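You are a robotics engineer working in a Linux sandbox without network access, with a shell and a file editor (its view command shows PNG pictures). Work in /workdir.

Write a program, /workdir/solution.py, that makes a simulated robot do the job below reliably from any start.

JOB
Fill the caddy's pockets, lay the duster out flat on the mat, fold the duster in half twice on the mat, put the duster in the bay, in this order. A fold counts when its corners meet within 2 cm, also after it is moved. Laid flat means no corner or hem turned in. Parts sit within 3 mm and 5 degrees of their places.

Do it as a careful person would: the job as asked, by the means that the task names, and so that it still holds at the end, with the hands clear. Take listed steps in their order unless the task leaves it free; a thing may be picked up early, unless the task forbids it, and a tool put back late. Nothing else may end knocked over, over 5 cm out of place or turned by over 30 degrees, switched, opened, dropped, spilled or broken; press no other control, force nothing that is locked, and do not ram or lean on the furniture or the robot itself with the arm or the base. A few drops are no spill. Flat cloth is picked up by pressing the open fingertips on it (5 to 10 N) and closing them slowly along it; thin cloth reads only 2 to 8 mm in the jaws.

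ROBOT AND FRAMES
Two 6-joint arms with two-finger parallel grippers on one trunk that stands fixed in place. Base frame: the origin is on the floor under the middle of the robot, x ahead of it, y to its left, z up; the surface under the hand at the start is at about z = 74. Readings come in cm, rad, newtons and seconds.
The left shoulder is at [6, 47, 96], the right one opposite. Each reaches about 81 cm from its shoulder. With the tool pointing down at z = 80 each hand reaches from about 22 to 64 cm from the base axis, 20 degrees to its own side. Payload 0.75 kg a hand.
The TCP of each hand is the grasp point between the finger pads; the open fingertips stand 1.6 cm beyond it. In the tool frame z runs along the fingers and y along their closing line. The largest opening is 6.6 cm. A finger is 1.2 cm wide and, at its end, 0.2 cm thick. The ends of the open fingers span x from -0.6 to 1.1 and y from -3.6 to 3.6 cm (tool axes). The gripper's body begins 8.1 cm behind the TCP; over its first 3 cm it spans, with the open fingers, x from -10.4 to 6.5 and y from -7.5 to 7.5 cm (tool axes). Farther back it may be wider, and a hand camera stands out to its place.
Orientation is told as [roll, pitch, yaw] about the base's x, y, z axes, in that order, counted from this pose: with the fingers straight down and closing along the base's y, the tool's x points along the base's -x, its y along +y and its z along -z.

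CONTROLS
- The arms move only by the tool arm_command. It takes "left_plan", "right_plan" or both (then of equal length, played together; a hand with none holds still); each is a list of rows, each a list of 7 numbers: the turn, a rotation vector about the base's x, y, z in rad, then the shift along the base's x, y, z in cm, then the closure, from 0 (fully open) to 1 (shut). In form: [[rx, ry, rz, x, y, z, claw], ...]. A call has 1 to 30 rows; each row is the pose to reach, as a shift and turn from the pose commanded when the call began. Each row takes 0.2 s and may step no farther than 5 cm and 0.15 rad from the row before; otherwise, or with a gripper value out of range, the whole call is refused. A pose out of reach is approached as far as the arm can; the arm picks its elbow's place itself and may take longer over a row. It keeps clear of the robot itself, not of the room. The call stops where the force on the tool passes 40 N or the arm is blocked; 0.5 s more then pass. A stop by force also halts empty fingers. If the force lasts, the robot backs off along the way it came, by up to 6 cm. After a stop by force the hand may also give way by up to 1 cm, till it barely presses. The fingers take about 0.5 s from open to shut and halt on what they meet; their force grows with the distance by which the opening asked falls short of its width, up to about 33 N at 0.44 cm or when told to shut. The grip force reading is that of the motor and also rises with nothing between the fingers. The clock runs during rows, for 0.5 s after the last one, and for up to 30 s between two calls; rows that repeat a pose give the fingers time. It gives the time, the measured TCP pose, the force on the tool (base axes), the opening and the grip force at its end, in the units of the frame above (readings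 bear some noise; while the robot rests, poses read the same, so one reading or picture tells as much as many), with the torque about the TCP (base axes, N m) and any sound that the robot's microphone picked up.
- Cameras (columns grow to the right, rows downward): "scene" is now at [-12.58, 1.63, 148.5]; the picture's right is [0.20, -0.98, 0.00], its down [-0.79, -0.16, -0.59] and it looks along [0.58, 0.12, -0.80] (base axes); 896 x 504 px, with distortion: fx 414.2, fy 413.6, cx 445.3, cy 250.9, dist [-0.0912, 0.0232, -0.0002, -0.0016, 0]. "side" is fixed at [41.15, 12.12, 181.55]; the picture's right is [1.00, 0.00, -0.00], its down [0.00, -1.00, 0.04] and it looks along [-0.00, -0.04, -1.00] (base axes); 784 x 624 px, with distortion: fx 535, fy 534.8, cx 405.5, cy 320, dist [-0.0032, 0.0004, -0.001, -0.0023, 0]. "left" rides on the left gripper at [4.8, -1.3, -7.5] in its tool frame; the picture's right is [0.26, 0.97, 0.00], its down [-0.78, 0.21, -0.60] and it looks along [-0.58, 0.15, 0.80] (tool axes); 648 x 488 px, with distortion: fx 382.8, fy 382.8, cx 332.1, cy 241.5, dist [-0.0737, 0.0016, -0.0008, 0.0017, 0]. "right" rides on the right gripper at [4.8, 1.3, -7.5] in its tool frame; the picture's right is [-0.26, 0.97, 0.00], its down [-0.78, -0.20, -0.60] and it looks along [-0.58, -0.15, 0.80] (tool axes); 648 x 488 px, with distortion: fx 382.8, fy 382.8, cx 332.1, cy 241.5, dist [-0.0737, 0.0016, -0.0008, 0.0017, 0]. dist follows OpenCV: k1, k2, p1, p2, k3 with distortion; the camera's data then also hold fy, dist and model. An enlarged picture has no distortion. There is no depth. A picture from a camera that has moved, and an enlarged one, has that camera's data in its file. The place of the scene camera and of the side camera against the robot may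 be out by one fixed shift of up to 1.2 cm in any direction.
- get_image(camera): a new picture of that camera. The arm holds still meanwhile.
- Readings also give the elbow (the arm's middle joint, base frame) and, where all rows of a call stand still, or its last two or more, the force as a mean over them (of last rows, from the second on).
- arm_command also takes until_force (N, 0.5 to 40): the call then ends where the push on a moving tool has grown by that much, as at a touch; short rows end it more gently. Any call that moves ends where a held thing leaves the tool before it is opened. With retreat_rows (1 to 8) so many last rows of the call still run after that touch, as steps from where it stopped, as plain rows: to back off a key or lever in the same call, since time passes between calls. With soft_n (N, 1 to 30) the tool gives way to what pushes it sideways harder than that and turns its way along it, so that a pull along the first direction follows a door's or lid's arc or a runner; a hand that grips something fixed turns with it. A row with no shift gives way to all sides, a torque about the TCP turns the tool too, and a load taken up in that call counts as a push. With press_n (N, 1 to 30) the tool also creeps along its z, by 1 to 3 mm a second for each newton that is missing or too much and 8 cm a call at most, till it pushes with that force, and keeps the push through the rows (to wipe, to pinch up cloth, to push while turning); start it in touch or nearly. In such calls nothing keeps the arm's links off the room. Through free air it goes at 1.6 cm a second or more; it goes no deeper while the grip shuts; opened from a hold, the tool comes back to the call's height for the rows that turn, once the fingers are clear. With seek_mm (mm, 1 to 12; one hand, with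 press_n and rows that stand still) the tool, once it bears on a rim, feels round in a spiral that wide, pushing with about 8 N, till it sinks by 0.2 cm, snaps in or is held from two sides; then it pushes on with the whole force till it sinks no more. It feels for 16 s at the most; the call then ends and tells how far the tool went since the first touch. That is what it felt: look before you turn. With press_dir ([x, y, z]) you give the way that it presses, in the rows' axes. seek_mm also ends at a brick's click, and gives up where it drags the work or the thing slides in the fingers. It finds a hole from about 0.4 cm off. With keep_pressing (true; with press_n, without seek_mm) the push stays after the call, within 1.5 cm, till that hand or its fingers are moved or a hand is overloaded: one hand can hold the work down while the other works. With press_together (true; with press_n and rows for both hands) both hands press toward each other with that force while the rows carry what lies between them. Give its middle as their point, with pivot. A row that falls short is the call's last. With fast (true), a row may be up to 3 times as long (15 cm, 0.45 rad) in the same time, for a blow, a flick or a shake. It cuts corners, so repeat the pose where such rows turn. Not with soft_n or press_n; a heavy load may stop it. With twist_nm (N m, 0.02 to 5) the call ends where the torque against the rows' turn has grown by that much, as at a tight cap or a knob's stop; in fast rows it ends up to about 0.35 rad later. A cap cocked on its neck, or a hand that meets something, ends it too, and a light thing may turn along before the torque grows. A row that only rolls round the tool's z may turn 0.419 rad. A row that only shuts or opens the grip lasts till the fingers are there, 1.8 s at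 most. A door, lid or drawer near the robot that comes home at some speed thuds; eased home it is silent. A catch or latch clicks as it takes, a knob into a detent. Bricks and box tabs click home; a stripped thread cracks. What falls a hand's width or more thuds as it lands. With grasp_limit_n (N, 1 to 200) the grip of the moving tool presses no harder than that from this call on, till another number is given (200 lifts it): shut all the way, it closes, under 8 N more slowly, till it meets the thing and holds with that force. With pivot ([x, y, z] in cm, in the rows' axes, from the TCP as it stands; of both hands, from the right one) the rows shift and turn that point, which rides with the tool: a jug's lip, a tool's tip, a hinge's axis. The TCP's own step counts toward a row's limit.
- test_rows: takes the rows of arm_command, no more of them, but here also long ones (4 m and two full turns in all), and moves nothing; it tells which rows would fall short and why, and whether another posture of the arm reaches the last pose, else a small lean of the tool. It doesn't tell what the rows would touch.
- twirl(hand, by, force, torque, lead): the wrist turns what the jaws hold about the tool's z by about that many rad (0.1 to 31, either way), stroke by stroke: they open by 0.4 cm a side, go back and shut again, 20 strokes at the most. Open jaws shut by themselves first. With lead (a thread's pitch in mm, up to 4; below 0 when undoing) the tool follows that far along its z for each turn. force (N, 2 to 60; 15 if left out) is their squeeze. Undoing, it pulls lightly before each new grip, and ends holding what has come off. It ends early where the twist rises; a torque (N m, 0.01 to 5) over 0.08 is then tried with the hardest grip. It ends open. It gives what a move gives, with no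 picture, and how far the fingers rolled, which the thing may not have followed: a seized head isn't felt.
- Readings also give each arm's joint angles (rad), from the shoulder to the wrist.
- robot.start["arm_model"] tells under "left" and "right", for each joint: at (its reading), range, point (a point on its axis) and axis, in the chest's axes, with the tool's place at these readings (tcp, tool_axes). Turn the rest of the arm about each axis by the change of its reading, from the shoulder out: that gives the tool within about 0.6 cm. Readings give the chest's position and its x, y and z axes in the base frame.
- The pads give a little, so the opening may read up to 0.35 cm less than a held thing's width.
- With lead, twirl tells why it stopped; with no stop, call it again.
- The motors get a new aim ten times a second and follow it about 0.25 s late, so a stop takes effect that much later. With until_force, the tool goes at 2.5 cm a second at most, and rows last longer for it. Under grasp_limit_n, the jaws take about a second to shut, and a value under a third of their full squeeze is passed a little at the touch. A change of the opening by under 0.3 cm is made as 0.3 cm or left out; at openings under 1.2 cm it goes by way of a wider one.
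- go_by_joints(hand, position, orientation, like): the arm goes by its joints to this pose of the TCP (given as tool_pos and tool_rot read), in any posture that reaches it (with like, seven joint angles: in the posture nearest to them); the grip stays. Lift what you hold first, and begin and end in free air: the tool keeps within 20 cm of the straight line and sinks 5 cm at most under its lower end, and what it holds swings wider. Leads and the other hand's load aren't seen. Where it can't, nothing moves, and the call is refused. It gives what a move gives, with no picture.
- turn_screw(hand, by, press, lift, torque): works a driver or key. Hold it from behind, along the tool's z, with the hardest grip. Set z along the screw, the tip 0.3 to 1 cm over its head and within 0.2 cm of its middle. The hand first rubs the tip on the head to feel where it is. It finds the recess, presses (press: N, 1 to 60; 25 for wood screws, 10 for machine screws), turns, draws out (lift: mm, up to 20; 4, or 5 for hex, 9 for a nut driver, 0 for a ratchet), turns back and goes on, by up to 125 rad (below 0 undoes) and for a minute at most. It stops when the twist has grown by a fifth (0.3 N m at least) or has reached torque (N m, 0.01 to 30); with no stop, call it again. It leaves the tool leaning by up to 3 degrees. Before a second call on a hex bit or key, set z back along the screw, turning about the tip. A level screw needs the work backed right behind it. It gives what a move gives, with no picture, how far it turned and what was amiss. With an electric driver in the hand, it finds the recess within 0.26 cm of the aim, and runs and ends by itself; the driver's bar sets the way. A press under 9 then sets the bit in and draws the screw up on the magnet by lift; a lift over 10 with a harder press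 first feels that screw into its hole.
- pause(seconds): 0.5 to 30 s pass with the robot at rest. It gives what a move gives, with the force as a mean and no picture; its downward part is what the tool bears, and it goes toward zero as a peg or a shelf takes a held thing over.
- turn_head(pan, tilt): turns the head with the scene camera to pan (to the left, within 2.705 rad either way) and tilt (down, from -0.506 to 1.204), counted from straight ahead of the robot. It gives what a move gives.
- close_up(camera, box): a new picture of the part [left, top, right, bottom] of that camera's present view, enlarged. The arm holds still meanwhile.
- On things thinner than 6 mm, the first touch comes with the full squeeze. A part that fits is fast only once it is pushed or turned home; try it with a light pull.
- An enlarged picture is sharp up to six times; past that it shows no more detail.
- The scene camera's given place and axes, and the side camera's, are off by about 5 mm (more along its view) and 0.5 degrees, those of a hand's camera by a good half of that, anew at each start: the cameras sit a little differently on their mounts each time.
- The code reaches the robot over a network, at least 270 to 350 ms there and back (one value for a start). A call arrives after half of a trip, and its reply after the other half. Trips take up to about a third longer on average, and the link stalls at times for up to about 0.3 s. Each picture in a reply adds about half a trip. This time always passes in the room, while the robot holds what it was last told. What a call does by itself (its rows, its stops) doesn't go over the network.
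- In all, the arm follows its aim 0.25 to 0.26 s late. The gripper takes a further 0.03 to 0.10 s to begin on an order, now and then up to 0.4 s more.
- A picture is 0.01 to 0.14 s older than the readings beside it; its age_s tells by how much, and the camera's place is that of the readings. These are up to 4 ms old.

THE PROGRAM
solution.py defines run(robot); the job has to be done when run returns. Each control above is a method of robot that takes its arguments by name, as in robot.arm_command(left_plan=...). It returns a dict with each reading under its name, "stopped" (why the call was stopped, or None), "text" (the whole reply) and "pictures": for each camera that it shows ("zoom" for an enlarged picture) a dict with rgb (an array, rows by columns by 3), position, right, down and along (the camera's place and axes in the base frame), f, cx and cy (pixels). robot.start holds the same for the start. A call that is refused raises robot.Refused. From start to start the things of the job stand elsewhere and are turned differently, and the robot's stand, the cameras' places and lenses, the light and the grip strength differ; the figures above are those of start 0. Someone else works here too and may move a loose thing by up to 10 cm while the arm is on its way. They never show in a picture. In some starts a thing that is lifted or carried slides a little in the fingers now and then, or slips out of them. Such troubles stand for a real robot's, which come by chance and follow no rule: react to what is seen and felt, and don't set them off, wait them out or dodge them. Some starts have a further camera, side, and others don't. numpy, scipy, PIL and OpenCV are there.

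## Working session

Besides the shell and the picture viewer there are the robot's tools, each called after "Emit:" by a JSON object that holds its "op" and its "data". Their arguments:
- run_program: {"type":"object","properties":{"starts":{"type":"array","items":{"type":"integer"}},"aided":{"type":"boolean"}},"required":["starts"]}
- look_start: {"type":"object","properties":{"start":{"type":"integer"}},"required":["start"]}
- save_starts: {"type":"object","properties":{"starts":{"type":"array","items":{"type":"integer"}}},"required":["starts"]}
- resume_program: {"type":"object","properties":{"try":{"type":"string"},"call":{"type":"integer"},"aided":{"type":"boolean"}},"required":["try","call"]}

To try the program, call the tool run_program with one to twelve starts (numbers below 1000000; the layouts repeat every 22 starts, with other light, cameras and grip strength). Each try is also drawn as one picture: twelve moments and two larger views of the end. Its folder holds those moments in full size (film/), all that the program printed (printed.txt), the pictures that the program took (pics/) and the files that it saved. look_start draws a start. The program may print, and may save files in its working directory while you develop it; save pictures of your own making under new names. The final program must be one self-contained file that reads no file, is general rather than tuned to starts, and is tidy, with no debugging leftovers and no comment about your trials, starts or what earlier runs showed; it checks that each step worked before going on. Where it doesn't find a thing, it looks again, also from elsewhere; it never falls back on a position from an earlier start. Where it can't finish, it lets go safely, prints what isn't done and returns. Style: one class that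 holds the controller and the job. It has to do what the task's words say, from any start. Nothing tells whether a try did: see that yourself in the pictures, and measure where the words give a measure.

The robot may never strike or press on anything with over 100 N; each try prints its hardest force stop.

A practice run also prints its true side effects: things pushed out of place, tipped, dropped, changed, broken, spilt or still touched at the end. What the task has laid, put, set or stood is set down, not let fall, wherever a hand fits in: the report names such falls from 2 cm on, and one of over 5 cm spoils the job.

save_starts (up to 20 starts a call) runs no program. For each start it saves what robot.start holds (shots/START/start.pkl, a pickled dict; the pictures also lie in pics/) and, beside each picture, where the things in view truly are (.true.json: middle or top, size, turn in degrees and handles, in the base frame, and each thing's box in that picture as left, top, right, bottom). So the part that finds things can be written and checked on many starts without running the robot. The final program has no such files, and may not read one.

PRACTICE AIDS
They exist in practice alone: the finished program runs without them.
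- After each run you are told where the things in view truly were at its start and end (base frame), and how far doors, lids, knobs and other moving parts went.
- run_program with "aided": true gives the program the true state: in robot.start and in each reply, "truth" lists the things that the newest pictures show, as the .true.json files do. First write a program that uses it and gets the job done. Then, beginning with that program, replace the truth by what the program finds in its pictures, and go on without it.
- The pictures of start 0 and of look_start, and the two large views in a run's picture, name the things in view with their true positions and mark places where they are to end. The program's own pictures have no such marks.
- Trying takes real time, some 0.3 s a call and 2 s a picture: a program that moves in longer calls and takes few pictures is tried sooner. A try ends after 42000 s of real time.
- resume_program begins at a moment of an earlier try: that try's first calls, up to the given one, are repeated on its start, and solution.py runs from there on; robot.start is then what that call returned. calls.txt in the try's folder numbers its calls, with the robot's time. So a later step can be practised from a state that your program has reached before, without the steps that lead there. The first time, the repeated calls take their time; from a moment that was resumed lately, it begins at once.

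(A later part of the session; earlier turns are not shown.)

View /workdir/v/s.png

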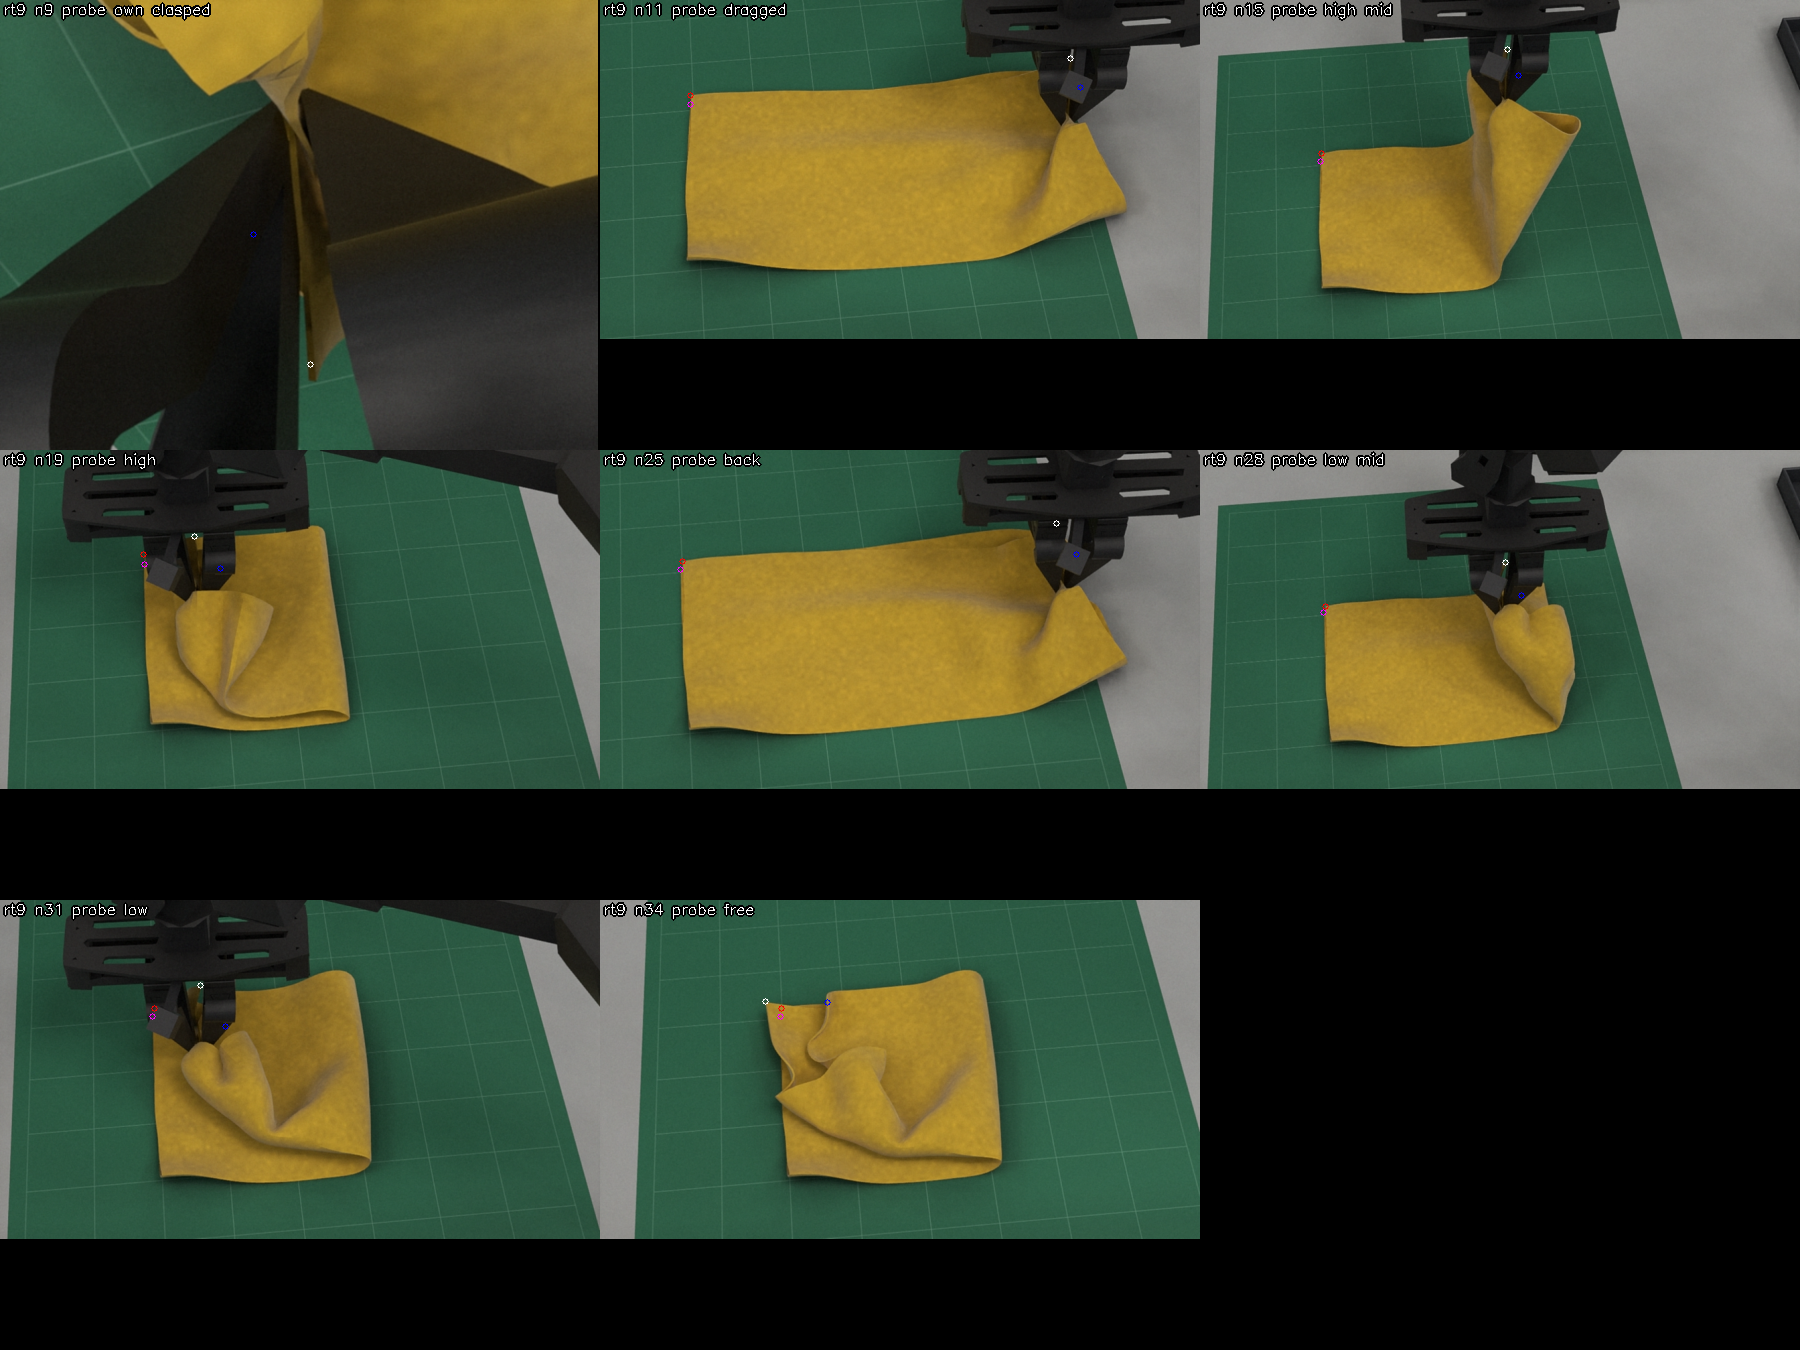

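```bash
cd /workdir; ls; wc -l src/*.py; cat src/f_duster.py
```

```text
cache
dev
pics
runs
shots
solution.py
src
start0
v
  397 src/a_geom.py
  177 src/b_cloth.py
  322 src/c_parts.py
  202 src/d_ctrl.py
  295 src/e_caddy.py
  513 src/f_duster.py
 1906 total

    # ------------------------------------------------------------ handling cloth

    first_force, hem_along = 4, 3.3

    def tip(self, hand):
        place, axes = self.pose(hand)
        return place + tip_offset(axes)

    def is_clear(self, place, axes, gap):
        """Whether the gripper keeps off the table, the robot's deck and the back of the bench."""
        points = body(place, axes, gap)
        x, height = points[:, 0], points[:, 2] - TABLE
        base = min(norm(points[:, :2] - arm.shoulder[:2]).min() for arm in self.arms.values())
        return not (np.any(height[16:] < 0.7) or np.any((x < 18.3) & (height < 9.5)) or base < 11.8
                    or np.any((x > self.mat.centre[0] + 22 + 0.3 * height) & (height < 28)))

    def stance(self, hand, spot, yaw, lean=0.0, gap=4.5, roll=0.0):
        """A pose with the fingertips at the spot, leaning as near to the given angle as can be."""
        blocks = [block for block in self.blocks() if block[2] > FLOOR]
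        for tried in sorted(np.arange(-0.5, 0.78, 0.06), key=lambda angle: abs(angle - lean)):
            pose = tip_pose(spot, tool_axes(yaw, tried, roll))
            if reaches(self.arms[hand], *pose) and self.is_clear(*pose, gap) and clearance(body(*pose, gap), blocks) > 0.8:
                return pose
        return None

    def reaching(self, hand, spot, height, axes, ahead=(1.0, 0.0)):
        """A pose with the fingertips at the spot. As far as need be, they tip ahead or away from the shoulder."""
        spot = at_height(spot, height)
        out = unit((spot - self.arms[hand].shoulder)[:2])
        twist = wrap(heading(out) - heading(-across(axes[:2, 1])))
        for short, (tip, tilt, share) in product(np.arange(0, 30, 1.5), WAYS_TO_REACH):
            tipped = turn(level(-tilt * across(out))) @ turn(level(-tip * across(ahead))) @ about_z(share * twist) @ axes
            pose = tip_pose(spot - level(short * out), tipped)
            if reaches(self.arms[hand], *pose) and self.is_clear(*pose, 0.0):
                return pose
        return self.goal(hand)

    def carry(self, paths, speed=14.0, **options):
        """Lead the fingertips through waypoints (spot, height, axes)."""
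        return self.travel({hand: [self.reaching(hand, *point) for point in path] for hand, path in paths.items()},
                           speed=speed, **options)

    def lay_down(self, paths, speed=14.0):
        """Carry the fingertips down through waypoints, making up on the way for how high they really are."""
        for points in zip(*paths.values()):
            poses = {hand: self.reaching(hand, *point) for hand, point in zip(paths, points)}
            self.travel({hand: [(place + (self.goal(hand)[0] - self.pose(hand)[0]) * UP, axes)]
                         for hand, (place, axes) in poses.items()}, speed=speed)

    def correct(self, poses, deeper=0.0):
        """Add what the tools lack of these poses to their command."""
        paths = {}
        for hand, (place, axes) in poses.items():
            now, goal = self.pose(hand), self.goal(hand)
            paths[hand] = [(goal[0] + place - now[0] - deeper * UP, axes @ now[1].T @ goal[1])]
        self.travel(paths, speed=6, rest=1)

    def come_down(self, poses, gap, clear=8.0):
        """Bring open fingers over these poses, and gently down into them."""
        paths = {}
        for hand, (place, axes) in poses.items():
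            start = self.goal(hand)[0]
            paths[hand] = [(np.r_[start[:2], max(start[2], place[2] + clear)],), (place + clear * UP, axes, gap),
                           (place + 1.5 * UP,)]
        self.travel(paths, rest=1)
        self.correct(poses, -0.6)
        self.correct(poses)

    def gather(self, slides, **options):
        """Shut the fingers slowly along the cloth, while each hand slides as given."""
        paths = {}
        for hand, slide in slides.items():
            place, gap = self.goal(hand)[0], self.gap[hand]
            steps = [gap] * (4 if options else 1) + list(np.arange(gap - 0.65, 1.6, -0.65)) + [1.3, 0.55, 0.0]
            paths[hand] = [(place + slide * (1 - step / gap), None, step) for step in steps]
        self.travel(paths, **options)

    def holds_cloth(self, hand):
        return self.opening(hand) > 0.08

    def take_up(self, hands):
        """Raise a pinch a little, and grip anew where the fingers have jammed short of full force."""
        low = {hand: self.pose(hand)[0] for hand in hands}
        self.travel({hand: [(self.goal(hand)[0] + 2.8 * UP,)] for hand in hands}, speed=8, rest=1)
        for hand in hands:
            self.aim[hand][0][2] = self.reading(hand)[0][2] + 0.7
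        for _ in range(3):
            weak = [hand for hand in hands if self.holds_cloth(hand) and self.state[hand + "_grasp_force"] < 12]
            if not weak:
                break
            self.travel({hand: [(low[hand] + 0.3 * UP,), (), (None, None, 1.3), (None, None, 0.0), self.goal(hand)]
                         for hand in weak}, rest=1)

    def pinch(self, poses, gap=4.5, inward=None):
        """Press the open fingertips on the cloth and pinch it up. True if every hand has it.

        Of two hands, each keeps its inner finger still, so that they don't pull against one another.
        A hand that comes up empty tries again, harder, and a little nearer to the inward point.
        """
        middle, empty = np.mean([place for place, _ in poses.values()], 0), dict(poses)
        for force in (self.first_force, 7, 9):
            self.come_down(empty, gap)
            self.gather({hand: level(axes[:, 1]) * (axes[:, 1] @ unit(level(middle - place))) * (gap / 2 - 0.1)
                         for hand, (place, axes) in empty.items()}, press_n=force, press_dir=[0, 0, -1])
            self.take_up(empty)
            empty = {hand: (place if inward is None else place + level(unit(inward - place[:2])), axes)
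                     for hand, (place, axes) in empty.items() if not self.holds_cloth(hand)}
            if not empty:
                break
        return all(map(self.holds_cloth, poses))

    def straddle(self, hand, pose, gap):
        """Shut the fingers on what stands up between them, without pressing on the cloth below."""
        self.come_down({hand: pose}, gap, 5.0)
        self.gather({hand: 0.0})
        self.take_up([hand])

    def smooth_out(self, sweeps, further=0.0):
        """Set pinches down and open the fingers along the cloth, so that it lies flat again."""
        self.correct({hand: (self.pose(hand)[0] + (TABLE + 0.15 - self.tip(hand)[2]) * UP, self.pose(hand)[1])
                      for hand in sweeps}, 0.3)
        self.travel({hand: [(self.goal(hand)[0] + level(sweep), None, 4.5)] for hand, sweep in sweeps.items()}, rows=4, rest=1)
        if further:
            self.travel({hand: [(self.goal(hand)[0] + [0, further * SIDE[hand], 0],)] for hand in sweeps}, speed=6, rest=1)
        self.park(*sweeps)

    def put_back(self, *hands):
        self.smooth_out({hand: np.zeros(2) for hand in hands})

    def let_go(self, hands, sweep):
        """Open the fingers and draw them out of a crease, tipping it over."""
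        paths = {}
        for hand in hands:
            place = self.goal(hand)[0]
            paths[hand] = [(None, None, 2.0), (place + 1.3 * UP,), (place + np.r_[sweep, 1.8], None, 3.0),
                           (place + np.r_[1.2 * sweep, 7],)]
        self.travel(paths, speed=8)
        self.park(*hands)

    # ------------------------------------------------------------ opening the duster

    def see_duster(self):
        """The duster's outline and shape from an enlarged picture, looking round for it if need be."""
        bench, region = square(self.mat.centre, [25, 62]), square(self.work_centre(False), [25, 30])
        for _ in range(3):
            duster = find_duster(self.scene(at_height(region, 0.0)), bench)
            if duster and duster.whole:
                break
            duster = find_duster(self.scene(), bench)
            if duster:
                region = square(duster.centre, 27)
        return duster

    def work_centre(self, on_mat=True):
        """The place for the open duster that both arms reach best: wholly on the mat, or anywhere near it."""
        room = np.full(2, MAT_HALF - CLOTH / 2 - 1.5) if on_mat else np.array([5.5, 14.0])
        return np.clip([43.5, 0.0], self.mat.centre - room, self.mat.centre + room)

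    def pinch_near(self, hand, duster, tip, yaw, lean=0.0, within=1.5, room=0.95):
        """The best pinch at a tip of the outline, with both fingertips this far on the cloth, and its cost."""
        offsets = np.mgrid[-7:7.1:0.35, -7:7.1:0.35].reshape(2, -1).T
        middles = tip.spot + offsets[depth_in(duster.outline, tip.spot + offsets) > room + 0.3]
        parallax = np.clip(4 * tip.rough - 0.6, 0, 1.5) * unit(tip.spot - duster.view.place[:2])
        options = []
        for change in np.linspace(-within, within, 13):
            ends = square([0, 0], [0.6, 2.1], yaw + change)
            depth = depth_in(duster.outline, middles + np.vstack([ends, ends + parallax])[:, None]).min(0)
            costs = norm(middles - tip.spot) + 6 * np.maximum(room - depth, 0)
            if len(costs):
                options.append((costs.min() + 3 * abs(change) / (1 + within), middles[costs.argmin()], yaw + change))
        for cost, middle, facing in sorted(options, key=lambda option: option[0]):
            pose = self.stance(hand, at_height(middle, 0.3), facing, lean)
            if pose:
                return Bag(pose=pose, cost=cost)
        return None

    def pinch_pair(self, duster, tips, **options):
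        """Pinches for both hands at two tips, or None. They close along their line if there is room for it."""
        line = np.pi / 2 + wrap(heading(tips[LEFT].spot - tips[RIGHT].spot) - np.pi / 2)
        if abs(line - np.pi / 2) > 1.9:
            return None
        for facing, lean in ((False, 0.0), (True, 0.3), (True, 0.7)):
            grips = {hand: self.pinch_near(hand, duster, tips[hand], line - np.pi * ((hand == LEFT) if facing else 0.5),
                                           lean, **options) for hand in SIDE}
            if all(grips.values()):
                left, right = (grip.pose for grip in grips.values())
                if cdist(body(*left, 4.5), body(*right, 4.5)).min() > 3 and (facing or norm(left[0] - right[0]) > 21):
                    return Bag(poses={LEFT: left, RIGHT: right}, facing=facing, costs=[grip.cost for grip in grips.values()])
        return None

    def hem_pinches(self, duster, shape):
        """Pinches on the near hem of a duster that is mostly open, just in from its corners, or None."""
        if duster.area < 0.76 * CLOTH ** 2 or shape.skew > 0.35 or shape.sides[1] < CLOTH - 3:
            return None
        tips = {}
        for hand, corner in ((LEFT, 1), (RIGHT, 2)):
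            along = unit(shape.corners[3 - corner] - shape.corners[corner])
            axes = np.array([along, SIDE[hand] * across(along)])
            near = duster.outline[norm(duster.outline - shape.corners[corner]) < shape.blunt[corner] + 3]
            tips[hand] = Bag(spot=((near @ axes.T).min(0) + [self.hem_along, 1.1]) @ axes, rough=0.0)
        return self.pinch_pair(duster, tips, within=0.4, room=0.3)

    def best_pair(self, duster, tips, whim):
        """The best two-handed pass that the arms can make, or None. With some whim it isn't always the same."""
        pairs = [(pair_merit(duster, a, b) + whim * self.dice.random(), a, b)
                 for a, b in permutations(tips, 2) if norm(a.spot - b.spot) > 14]
        best = None
        for merit, a, b in sorted(pairs, key=lambda pair: -pair[0])[:24]:
            hold = self.pinch_pair(duster, {LEFT: a, RIGHT: b}) if best is None or merit > best.merit else None
            if hold:
                hold.merit = merit - 0.02 * sum(max(cost - 3.5, 0) for cost in hold.costs)
                hold.way = np.sign((duster.centre - a.spot) @ across(a.spot - b.spot))
                if best is None or hold.merit > best.merit:
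                    best = hold
        return best

    def best_single(self, duster, tips):
        """The tip that is most likely a corner, as a hand and its pinch."""
        for tip in sorted(tips, key=lambda tip: -tip.odds - 0.02 * norm(tip.spot - duster.centre)):
            for hand in SIDE:
                grip = self.pinch_near(hand, duster, tip, heading(tip.spot - self.arms[hand].shoulder[:2]))
                if grip:
                    return hand, grip.pose
        return None

    def apart(self, hold, lines):
        """Waypoints for both hands at the ends of level lines (centre, height, and heading if not along y)."""
        paths, lean = {hand: [] for hand in SIDE}, float(np.interp(hold.width, [12, 22], [0.75, 0.3]))
        for (centre, height, *line), hand in product(lines, SIDE):
            line = line[0] if line else np.pi / 2
            axes = tool_axes(line - np.pi * (hand == LEFT), lean) if hold.facing else tool_axes(line - np.pi / 2)
            paths[hand].append((centre + SIDE[hand] * hold.width / 2 * toward(line), height, axes))
        return paths

    def hand_span(self):
        return float(norm(self.tip(LEFT) - self.tip(RIGHT)))

    def hang_between(self, hold, centre, height, **options):
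        """Lift what both hands hold, and swing it square to the robot."""
        left, right = self.tip(LEFT)[:2], self.tip(RIGHT)[:2]
        start, twist = (left + right) / 2, wrap(heading(left - right) - np.pi / 2)
        hold.width = self.hand_span() + 0.8
        self.carry(self.apart(hold, [(start + part ** 2 * (centre - start), part * height, np.pi / 2 + twist * (1 - part ** 2))
                                     for part in np.linspace(0.25, 1, 4)]), **options)

    def pull_taut(self, hold, centre, height):
        """Draw the hands apart till the cloth holds them back."""
        while hold.width < 42 and hold.width - self.hand_span() < 1.7 and all(map(self.holds_cloth, SIDE)):
            hold.width += 2.0
            self.carry(self.apart(hold, [(centre, height)]), rest=1)
        hold.width = self.hand_span() + 0.8

    def spread(self, duster, hold, way, on_mat):
        """Hang the duster between both hands and lay it down, moving this way along x."""
        if not self.pinch(hold.poses, 4.5 if hold.facing else 4.3, duster.centre):
            self.put_back(*SIDE)
            return
        way = np.array([way, 0])
        self.hang_between(hold, self.work_centre(False) - 8 * way, 30.0)
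        self.pull_taut(hold, self.work_centre(False) - 8 * way, 30.0)
        end = self.work_centre(on_mat) + (CLOTH / 2 - (4.8 if hold.facing else 1.2)) * way
        end[1] = max(end[1], self.mat.centre[1] - 25 + hold.width / 2)
        self.laid = [end + [0, side * hold.width / 2] for side in (1, -1)]
        self.carry(self.apart(hold, [(end - 31 * way, 28.0)]), rest=3)
        self.lay_down(self.apart(hold, [(end - 17 * way, 15.0), (end - 4.5 * way, 4.2)]))
        hold.width -= 0.0 if hold.facing else min(2.4, hold.width - 17.5)
        self.lay_down(self.apart(hold, [(end, 1.0)]))
        if hold.facing:
            self.smooth_out({hand: 2.6 * way for hand in SIDE})
        else:
            self.smooth_out({hand: 0.8 * way + [0, 2 * SIDE[hand]] for hand in SIDE}, 1.5)

    def trail(self, duster, hand, pose):
        """Hang the duster from one pinch, so that it untwists, and trail it across the bench."""
        if not self.pinch({hand: pose}, inward=duster.centre):
            self.park(hand)
            return
        start, end = self.work_centre(False) + {LEFT: [[1, -16], [-6, 22]], RIGHT: [[11, 14], [-10, -12]]}[hand]
        axes = tool_axes(heading(start - self.arms[hand].shoulder[:2]))
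        self.carry({hand: [(self.tip(hand), 15.0, pose[1]), ((self.tip(hand)[:2] + start) / 2, 36.0, axes),
                           (start, 36.0, axes)]}, speed=16)
        self.lay_down({hand: [(start + part * (end - start), height, axes)
                              for part, height in ((0.5, 19.0), (0.9, 4.5), (1.0, 1.5))]})
        self.smooth_out({hand: 1.5 * unit(end - start)})
        self.laid = [end, end]

    def bend_back(self, shape, corner):
        """Grip a corner that stands up by its faces and bend it the other way, so that it stays flat."""
        inward, options = bisector(shape, corner), []
        spot = shape.corners[corner] + 1.9 * inward
        for hand, side in product(SIDE, (1, -1)):
            yaw, shoulder = heading(side * across(inward)), self.arms[hand].shoulder[:2]
            pose, twist = self.stance(hand, at_height(spot, 0.45), yaw, gap=5.0), abs(wrap(yaw - heading(spot - shoulder)))
            if pose and twist < 2.2:
                options.append((twist + 3 * abs(pose[1][2, 0]) + 0.05 * norm(spot + 12 * inward - shoulder), hand, pose))
        if not options:
            return False
        _, hand, pose = min(options, key=itemgetter(0))
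        self.straddle(hand, pose, 5.0)
        if not self.holds_cloth(hand):
            self.park(hand)
            return True
        for stroke in (((2, 6), (8, 6), (12, 2), (13, 0.7)), ((9, 5), (3, 4.5), (-0.5, 2), (-0.5, 0.8))):
            points = [(spot + reach * inward, height, pose[1]) for reach, height in stroke]
            self.carry({hand: points[:-1]}, speed=12)
            self.lay_down({hand: points[-1:]}, 6)
        self.let_go([hand], -1.5 * inward)
        return True

    def open_further(self, duster, passes):
        """One pass toward a flat duster, chosen by how it lies and by the passes before it. Its kind.

        A corner or hem that is tucked under stays so until the duster has been turned over.
        """
        shape, kinds = duster.shape, [kind for kind, _ in passes]
        corner = standing_corner(duster, shape)
        if corner is not None and "bend" not in kinds[-1:] and self.bend_back(shape, corner):
            return "bend"
        circling = len(kinds) >= 9 and "rough" not in kinds[-9:]
        hold = None if circling or self.laid is None else self.hem_pinches(duster, shape)
        if hold:
            trailing = cdist(shape.corners, np.linspace(*self.laid, 20)).min(1) > 15
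            tucked = np.any(shape.blunt[trailing] > 1.15) and kinds[-1:] != ["turn"]
            turning = tucked or [kind for kind in kinds if kind != "bend"][-2:] == ["hem", "hem"]
            self.spread(duster, hold, 1 if turning else -1, not turning)
            return "turn" if turning else "hem"
        areas = [area for _, area in passes[-3:]]
        stuck = len(areas) == 3 and duster.area < min(areas[0] + 20, 0.7 * CLOTH ** 2) and "trail" not in kinds[-3:]
        tips = outline_tips(duster, self.laid)
        hold = None if stuck or self.laid is None else self.best_pair(duster, tips, 0.1 * min(kinds[-3:].count("rough"), 2))
        if hold:
            self.spread(duster, hold, hold.way, False)
            return "rough"
        single = self.best_single(duster, tips)
        if single:
            self.trail(duster, *single)
        return "trail"

    def lay_flat(self):
        """Open the duster pass by pass till it lies flat on the mat. The pinches for its first fold, or None."""
        passes = []
        while self.has_time():
            duster = self.see_duster()
            if duster is None:
                return None
            poses = self.first_fold_pinches(duster.shape)
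            if poses:
                return poses
            passes.append((self.open_further(duster, passes), duster.area))
        return None

    def has_time(self):
        return self.state["t"] < TIME_LIMIT

    # ------------------------------------------------------------ folding

    def is_on_mat(self, shape):
        return bool(np.abs((shape.corners - self.mat.centre) @ about_z(self.mat.yaw)[:2, :2]).max() < MAT_HALF + 0.5)

    def first_fold_pinches(self, shape):
        """Pinches at both ends of the flat duster's middle line, or None if it doesn't lie right."""
        if not (has_shape(shape, CLOTH, CLOTH, 1.15) and self.is_on_mat(shape) and abs(shape.yaw) < 0.35):
            return None
        ends = {LEFT: shape.corners[:2].mean(0), RIGHT: shape.corners[2:].mean(0)}
        line = heading(ends[LEFT] - ends[RIGHT])
        poses = {hand: self.stance(hand, at_height(ends[hand] - 2.2 * SIDE[hand] * toward(line), 0.3),
                                   line - np.pi * (hand == LEFT), 0.3) for hand in SIDE}
        return poses if all(poses.values()) else None

    def fold_lengthwise(self, poses):
        """Hang the duster from its middle line and lay it down with the crease toward the robot."""
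        if not self.pinch(poses):
            self.put_back(*SIDE)
            return
        hold, end = Bag(facing=True), np.array([max(self.mat.centre[0] - 14, 34.0), self.work_centre()[1]])
        self.hang_between(hold, end + [19, 0], 15.5, speed=10, rest=3)
        self.lay_down(self.apart(hold, [(end + [back, 0], height)
                                        for back, height in ((14, 11.5), (8, 9.5), (1.5, 4.5), (0, 3.2), (0, 1.0))]), 10)
        self.let_go(SIDE, np.array([-3.5, 0]))
        self.laid = [end + [0, side * hold.width / 2] for side in (1, -1)]

    def lead_packet(self, hand, end, yaw, points, speed=10):
        """Lead the packet by its crease toward an end, through points (distance before it, height, roll)."""
        left = across(toward(yaw))
        self.lay_down({hand: [(end + back * left, height, tool_axes(yaw, 0.0, roll), -SIDE[hand] * left)
                              for back, height, roll in points]}, speed)

    def fold_across(self, strip, roll=0.6):
        """Fold the strip in half toward the caddy.

        A pinch takes only the upper layer, except at the crease. So a ridge is raised there first;
        it runs across both layers, and the fingers then close on it at the strip's middle.
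        """
        hand, middle = LEFT if strip.centre[1] > 3 else RIGHT, strip.corners.mean(0)
        crease = strip.corners[1:3].mean(0) + 1.2 * toward(strip.yaw)
        crease = self.stance(hand, at_height(crease, 0.3), strip.yaw, gap=6.5)
        ridge = self.stance(hand, at_height(middle, 0.45), strip.yaw)
        if not (crease and ridge and self.pinch({hand: crease}, 6.5, middle)):
            self.park(hand)
            return
        self.travel({hand: [(crease[0] + 4 * UP,), (crease[0] + 0.5 * UP,), (None, None, 2.0), (crease[0] + 6 * UP,)]}, speed=7)
        self.straddle(hand, ridge, 4.5)
        if self.opening(hand) < 0.32:
            self.put_back(hand)
            return
        end = np.maximum(self.mat.centre - [9.5, 7], [37, 6 if hand == LEFT else -30])
        self.carry({hand: [(middle, 11.0, ridge[1]), (end + [0, 22], 16.0, tool_axes(0.0), (0, -SIDE[hand]))]}, speed=10, rest=3)
        self.lead_packet(hand, end, 0.0, ((19, 12.5, 0.3 * roll), (7, 8.5, 0.7 * roll), (1.5, 3.4, roll), (0, 1.2, roll)))
        self.let_go([hand], np.array([0, -3.5]))
        self.laid = [end + [side * CLOTH / 4, 0] for side in (1, -1)]

    def see_shape(self):
        duster = self.see_duster()
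        return duster and duster.shape

    def fold_twice(self):
        """Lay the duster flat and fold it, beginning anew where a fold goes wrong. The packet's shape, or None."""
        for poses in iter(self.lay_flat, None):
            self.fold_lengthwise(poses)
            shape = self.see_shape()
            for _ in range(3):
                if not (shape and is_strip(shape) and self.is_on_mat(shape)):
                    break
                self.fold_across(shape)
                shape = self.see_shape()
                if shape and is_packet(shape) and self.is_on_mat(shape):
                    return shape
        return None

    # ------------------------------------------------------------ stowing

    def bay_centre(self):
        return placed(self.caddy, [BAY_MIDDLE, 0, 0])[:2]

    def scoop(self, hand, packet, floor=0.0, along=0.0):
        """Grip all layers of the packet at its last crease: one finger slides under it as the two close."""
        inward = across(toward(packet.yaw))
        spot = packet.corners[2:].mean(0) + 1.45 * inward + (along - 0.4) * toward(packet.yaw)
        pose = self.stance(hand, at_height(spot, floor + 0.25), packet.yaw, roll=0.11)
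        if pose is None:
            return False
        self.come_down({hand: pose}, 4.5)
        self.correct({hand: pose}, 0.5)
        self.gather({hand: level(2.25 * inward)})
        self.take_up([hand])
        if self.opening(hand) < 0.32:
            self.put_back(hand)
            return False
        return True

    def lay_in_bay(self, packet, height=7.0, roll=0.6, along=0.0):
        """Lead the packet low over the bench, so that its layers keep together, and into the bay."""
        yaw, start = heading(self.caddy[1][:, 0]), self.tip(RIGHT)[:2]
        end = self.bay_centre() - 4.3 * across(toward(yaw)) + (along - 0.4) * toward(yaw)
        self.carry({RIGHT: [(start + [0.2 * (end[0] - start[0]), -3], 4.0, tool_axes(packet.yaw, 0.0, roll / 2), (0, 1)),
                            ([end[0], max(start[1] - 14, end[1] + 25)], height - 1, tool_axes(yaw, 0.0, roll), (0, 1))]}, speed=10)
        self.lead_packet(RIGHT, end, yaw, ((20, height, roll), (height + 1, height, roll), (2.5, 4.6, roll), (0, 1.7, roll)), 9)
        self.let_go([RIGHT], -2.0 * across(toward(yaw)))

    def see_in_bay(self):
        """The duster in the bay as the hand's camera shows it, or None."""
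        bay, yaw = self.bay_centre(), heading(self.caddy[1][:, 0])
        self.move(RIGHT, *self.viewpoint(RIGHT, bay), FULL_GAP, speed=22, rest=3)
        duster = find_duster(self.glance(RIGHT), square(bay + toward(yaw), BAY_HALF + 2, yaw), FLOOR + 0.4)
        self.park(RIGHT)
        return duster

    def is_stowed(self):
        """Whether the folded duster lies within the bay."""
        duster = self.see_in_bay()
        if duster is None:
            return False
        over = np.abs((duster.outline - self.bay_centre()) @ self.caddy[1][:2, :2]) - BAY_HALF
        return over.max() < 0.5 and is_packet(duster.shape)

    def stow(self, shape):
        """Put the packet in the bay, taking it up again while it stays folded. True once it lies there."""
        for _ in range(4):
            if self.locate_caddy() and self.scoop(RIGHT, shape):
                self.lay_in_bay(shape)
                if self.is_stowed():
                    return True
            shape = self.see_shape()
            if not (shape and is_packet(shape)):
                break
        return False

    # ------------------------------------------------------------ the whole job

    def prepare(self):
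        """Level the scene camera and calibrate both arms on the mat."""
        self.park(LEFT, RIGHT)
        if not self.find_table():
            return False
        for hand in (RIGHT, LEFT):
            calibrated = self.calibrate(hand)
            self.park(hand)
            if not calibrated:
                return False
        return True

    def work(self):
        """Do the steps in their order, and tell what is left undone."""
        if not self.prepare():
            return ["all of the job: the mat wasn't seen well enough"]
        undone_steps = [] if self.fill_caddy() else ["filling the caddy's pockets"]
        if self.caddy is None:
            return ["all of the job: the caddy wasn't found"]
        for packet in iter(self.fold_twice, None):
            if self.stow(packet):
                return undone_steps
        return undone_steps + ["laying the duster flat, folding it and putting it in the bay"]
```

```bash
cd /workdir; cat dev/q1.py; cat dev/q2.py; cat solution.py
```

```text
from z2 import *
class Q(Y):
    def pic(s,tag,c,h=0.):
        s.tag='probe '+tag; s.scene(np.vstack([box(c,13,0.),box(c,11,h+1)])); s.err4(tag); s.tag=None
    def grip2(s,strip,deep,shift=0.):
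        hand=R_; base=strip.corners[1:3].mean(0)+[0,shift]; u=toward(strip.yaw)
        crease=s.stance(hand,at_height(base+1.2*u,.3),strip.yaw,gap=6.5)
        s.pinch({hand:crease},6.5,base+7*u); pose=crease
        if deep>1.3:
            s.travel({hand:[(crease[0]+4*UP,),(crease[0]+.5*UP,),(None,None,2.0),(crease[0]+6*UP,)]},speed=7)
            pose=s.stance(hand,at_height(base+deep*u,.45),strip.yaw); s.straddle(hand,pose,4.5)
        s.length=np.hypot(max(deep,14.6-deep),14.6)-2.5
        s.carry({hand:[(base+deep*u,11.,pose[1])]},speed=10); s.save(f'g{s.n}.pkl')
    def trial(s,end,phi=0.,drag=4.,roll=.6,lean=0.,look=False,hand=R_,pre=None,speed=10):
        Ln=s.length; u=toward(np.pi/2-phi); end=np.array(end,float); tag=f'p{phi} d{drag} r{roll} l{lean} {pre or ""}'
        way=lambda back,height,k:(end+back*u,height,tool_axes(0.,lean*k,roll*k),(0,-SIDE[hand]))
        top=Ln-3+drag
        s.carry({hand:[way(top*.6,Ln-2,0.),way(top+1,Ln+2.5,0.)]},speed=14,rest=2)
        if look: s.pic('hang',end+top*u,Ln)
        s.lay_down({hand:[way(top,Ln-1.5,.2),way(7,8.5,.7),way(1.5,3.4,1.),way(0,1.2,1.)]},speed)
        s.pic(tag,end+8*u)
def strip_state(j):
    j.restore('/workdir/runs/053_start9/s16.pkl'); j.n=0; j.log=[]; return j.see_shape()
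def main(j):
    sh=strip_state(j); j.grip2(sh,1.2)
    j.trial([34,-17],look=True); j.trial([34,-17],phi=-.4); j.trial([33,-17],phi=.4); j.trial([34,-19],drag=8,roll=.3)
    j.let_go([R_],np.array([0,-3.])); j.see_shape(); j.pic('free',[36,-10])
from q1 import *
class Q2(Q):
    def own(s,tag,h):
        s.tag='probe own '+tag; s.grab(h,[130,110,530,410]); s.err4(tag); s.tag=None
    def clasp(s,hand,spot,inward,bite=3.6,gap=4.5,roll=.05,press=.6,floor=0.,look=True):
        yaw=heading(-across(inward)); flip=abs(wrap(yaw-heading(spot-s.arms[hand].shoulder[:2])))>np.pi/2
        pose=s.stance(hand,at_height(spot+(bite-gap/2)*inward,floor+.15),wrap(yaw+np.pi*flip),roll=-roll if flip else roll,gap=gap)
        if pose is None: s.note('no clasp pose'); return None
        s.come_down({hand:pose},gap,5.); s.correct({hand:pose},press); s.note('  pressed',s.tip(hand),s.state[hand+'_wrist_force'])
        s.gather({hand:level(gap/2*inward)}); s.take_up([hand])
        if look: s.own('clasped',hand)
        return pose
    def arc(s,hand,a,b,points,axes,speed=10):
        s.lay_down({hand:[(a+p*(b-a),h,axes,unit(b-a)) for p,h in points]},speed)
HIGH=((.12,5.),(.3,9.5),(.5,11.)),((.72,9.),(.92,4.),(1.,1.3))
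LOW=((.15,3.5),(.5,5.)),((.85,4.),(1.,1.3))
def main(j):
    sh=strip_state(j); h=R_; u=toward(sh.yaw); v=across(u); deep=11.
    j.clasp(h,sh.corners[2]+deep*u,v); axes=tool_axes(sh.yaw)
    j.lay_down({h:[(j.tip(h)[:2]-[0,7.],1.5,axes)]},8); j.pic('dragged',j.corners().mean(0)[:2]-4*u)
    C=j.corners(); a=j.tip(h)[:2]; b=a+v*((C[j.far[0]][:2]-a)@v-2.5); m=(a+b)/2
    for name,(up,down) in(('high',HIGH),('low',LOW)):
        j.arc(h,a,b,up,axes); j.pic(name+' mid',m,10.); j.arc(h,a,b,down,axes); j.pic(name,m+5*v)
        if name=='high': j.arc(h,a,b,((.72,9.),(.5,11.),(.25,8.),(.05,3.),(0,1.5)),axes); j.pic('back',m)
    j.let_go([h],3*v); j.pic('free',m+7*v)
import sys; sys.path.insert(0,'/workdir/dev')
from q2 import *
run=guarded(Q2,main)
```

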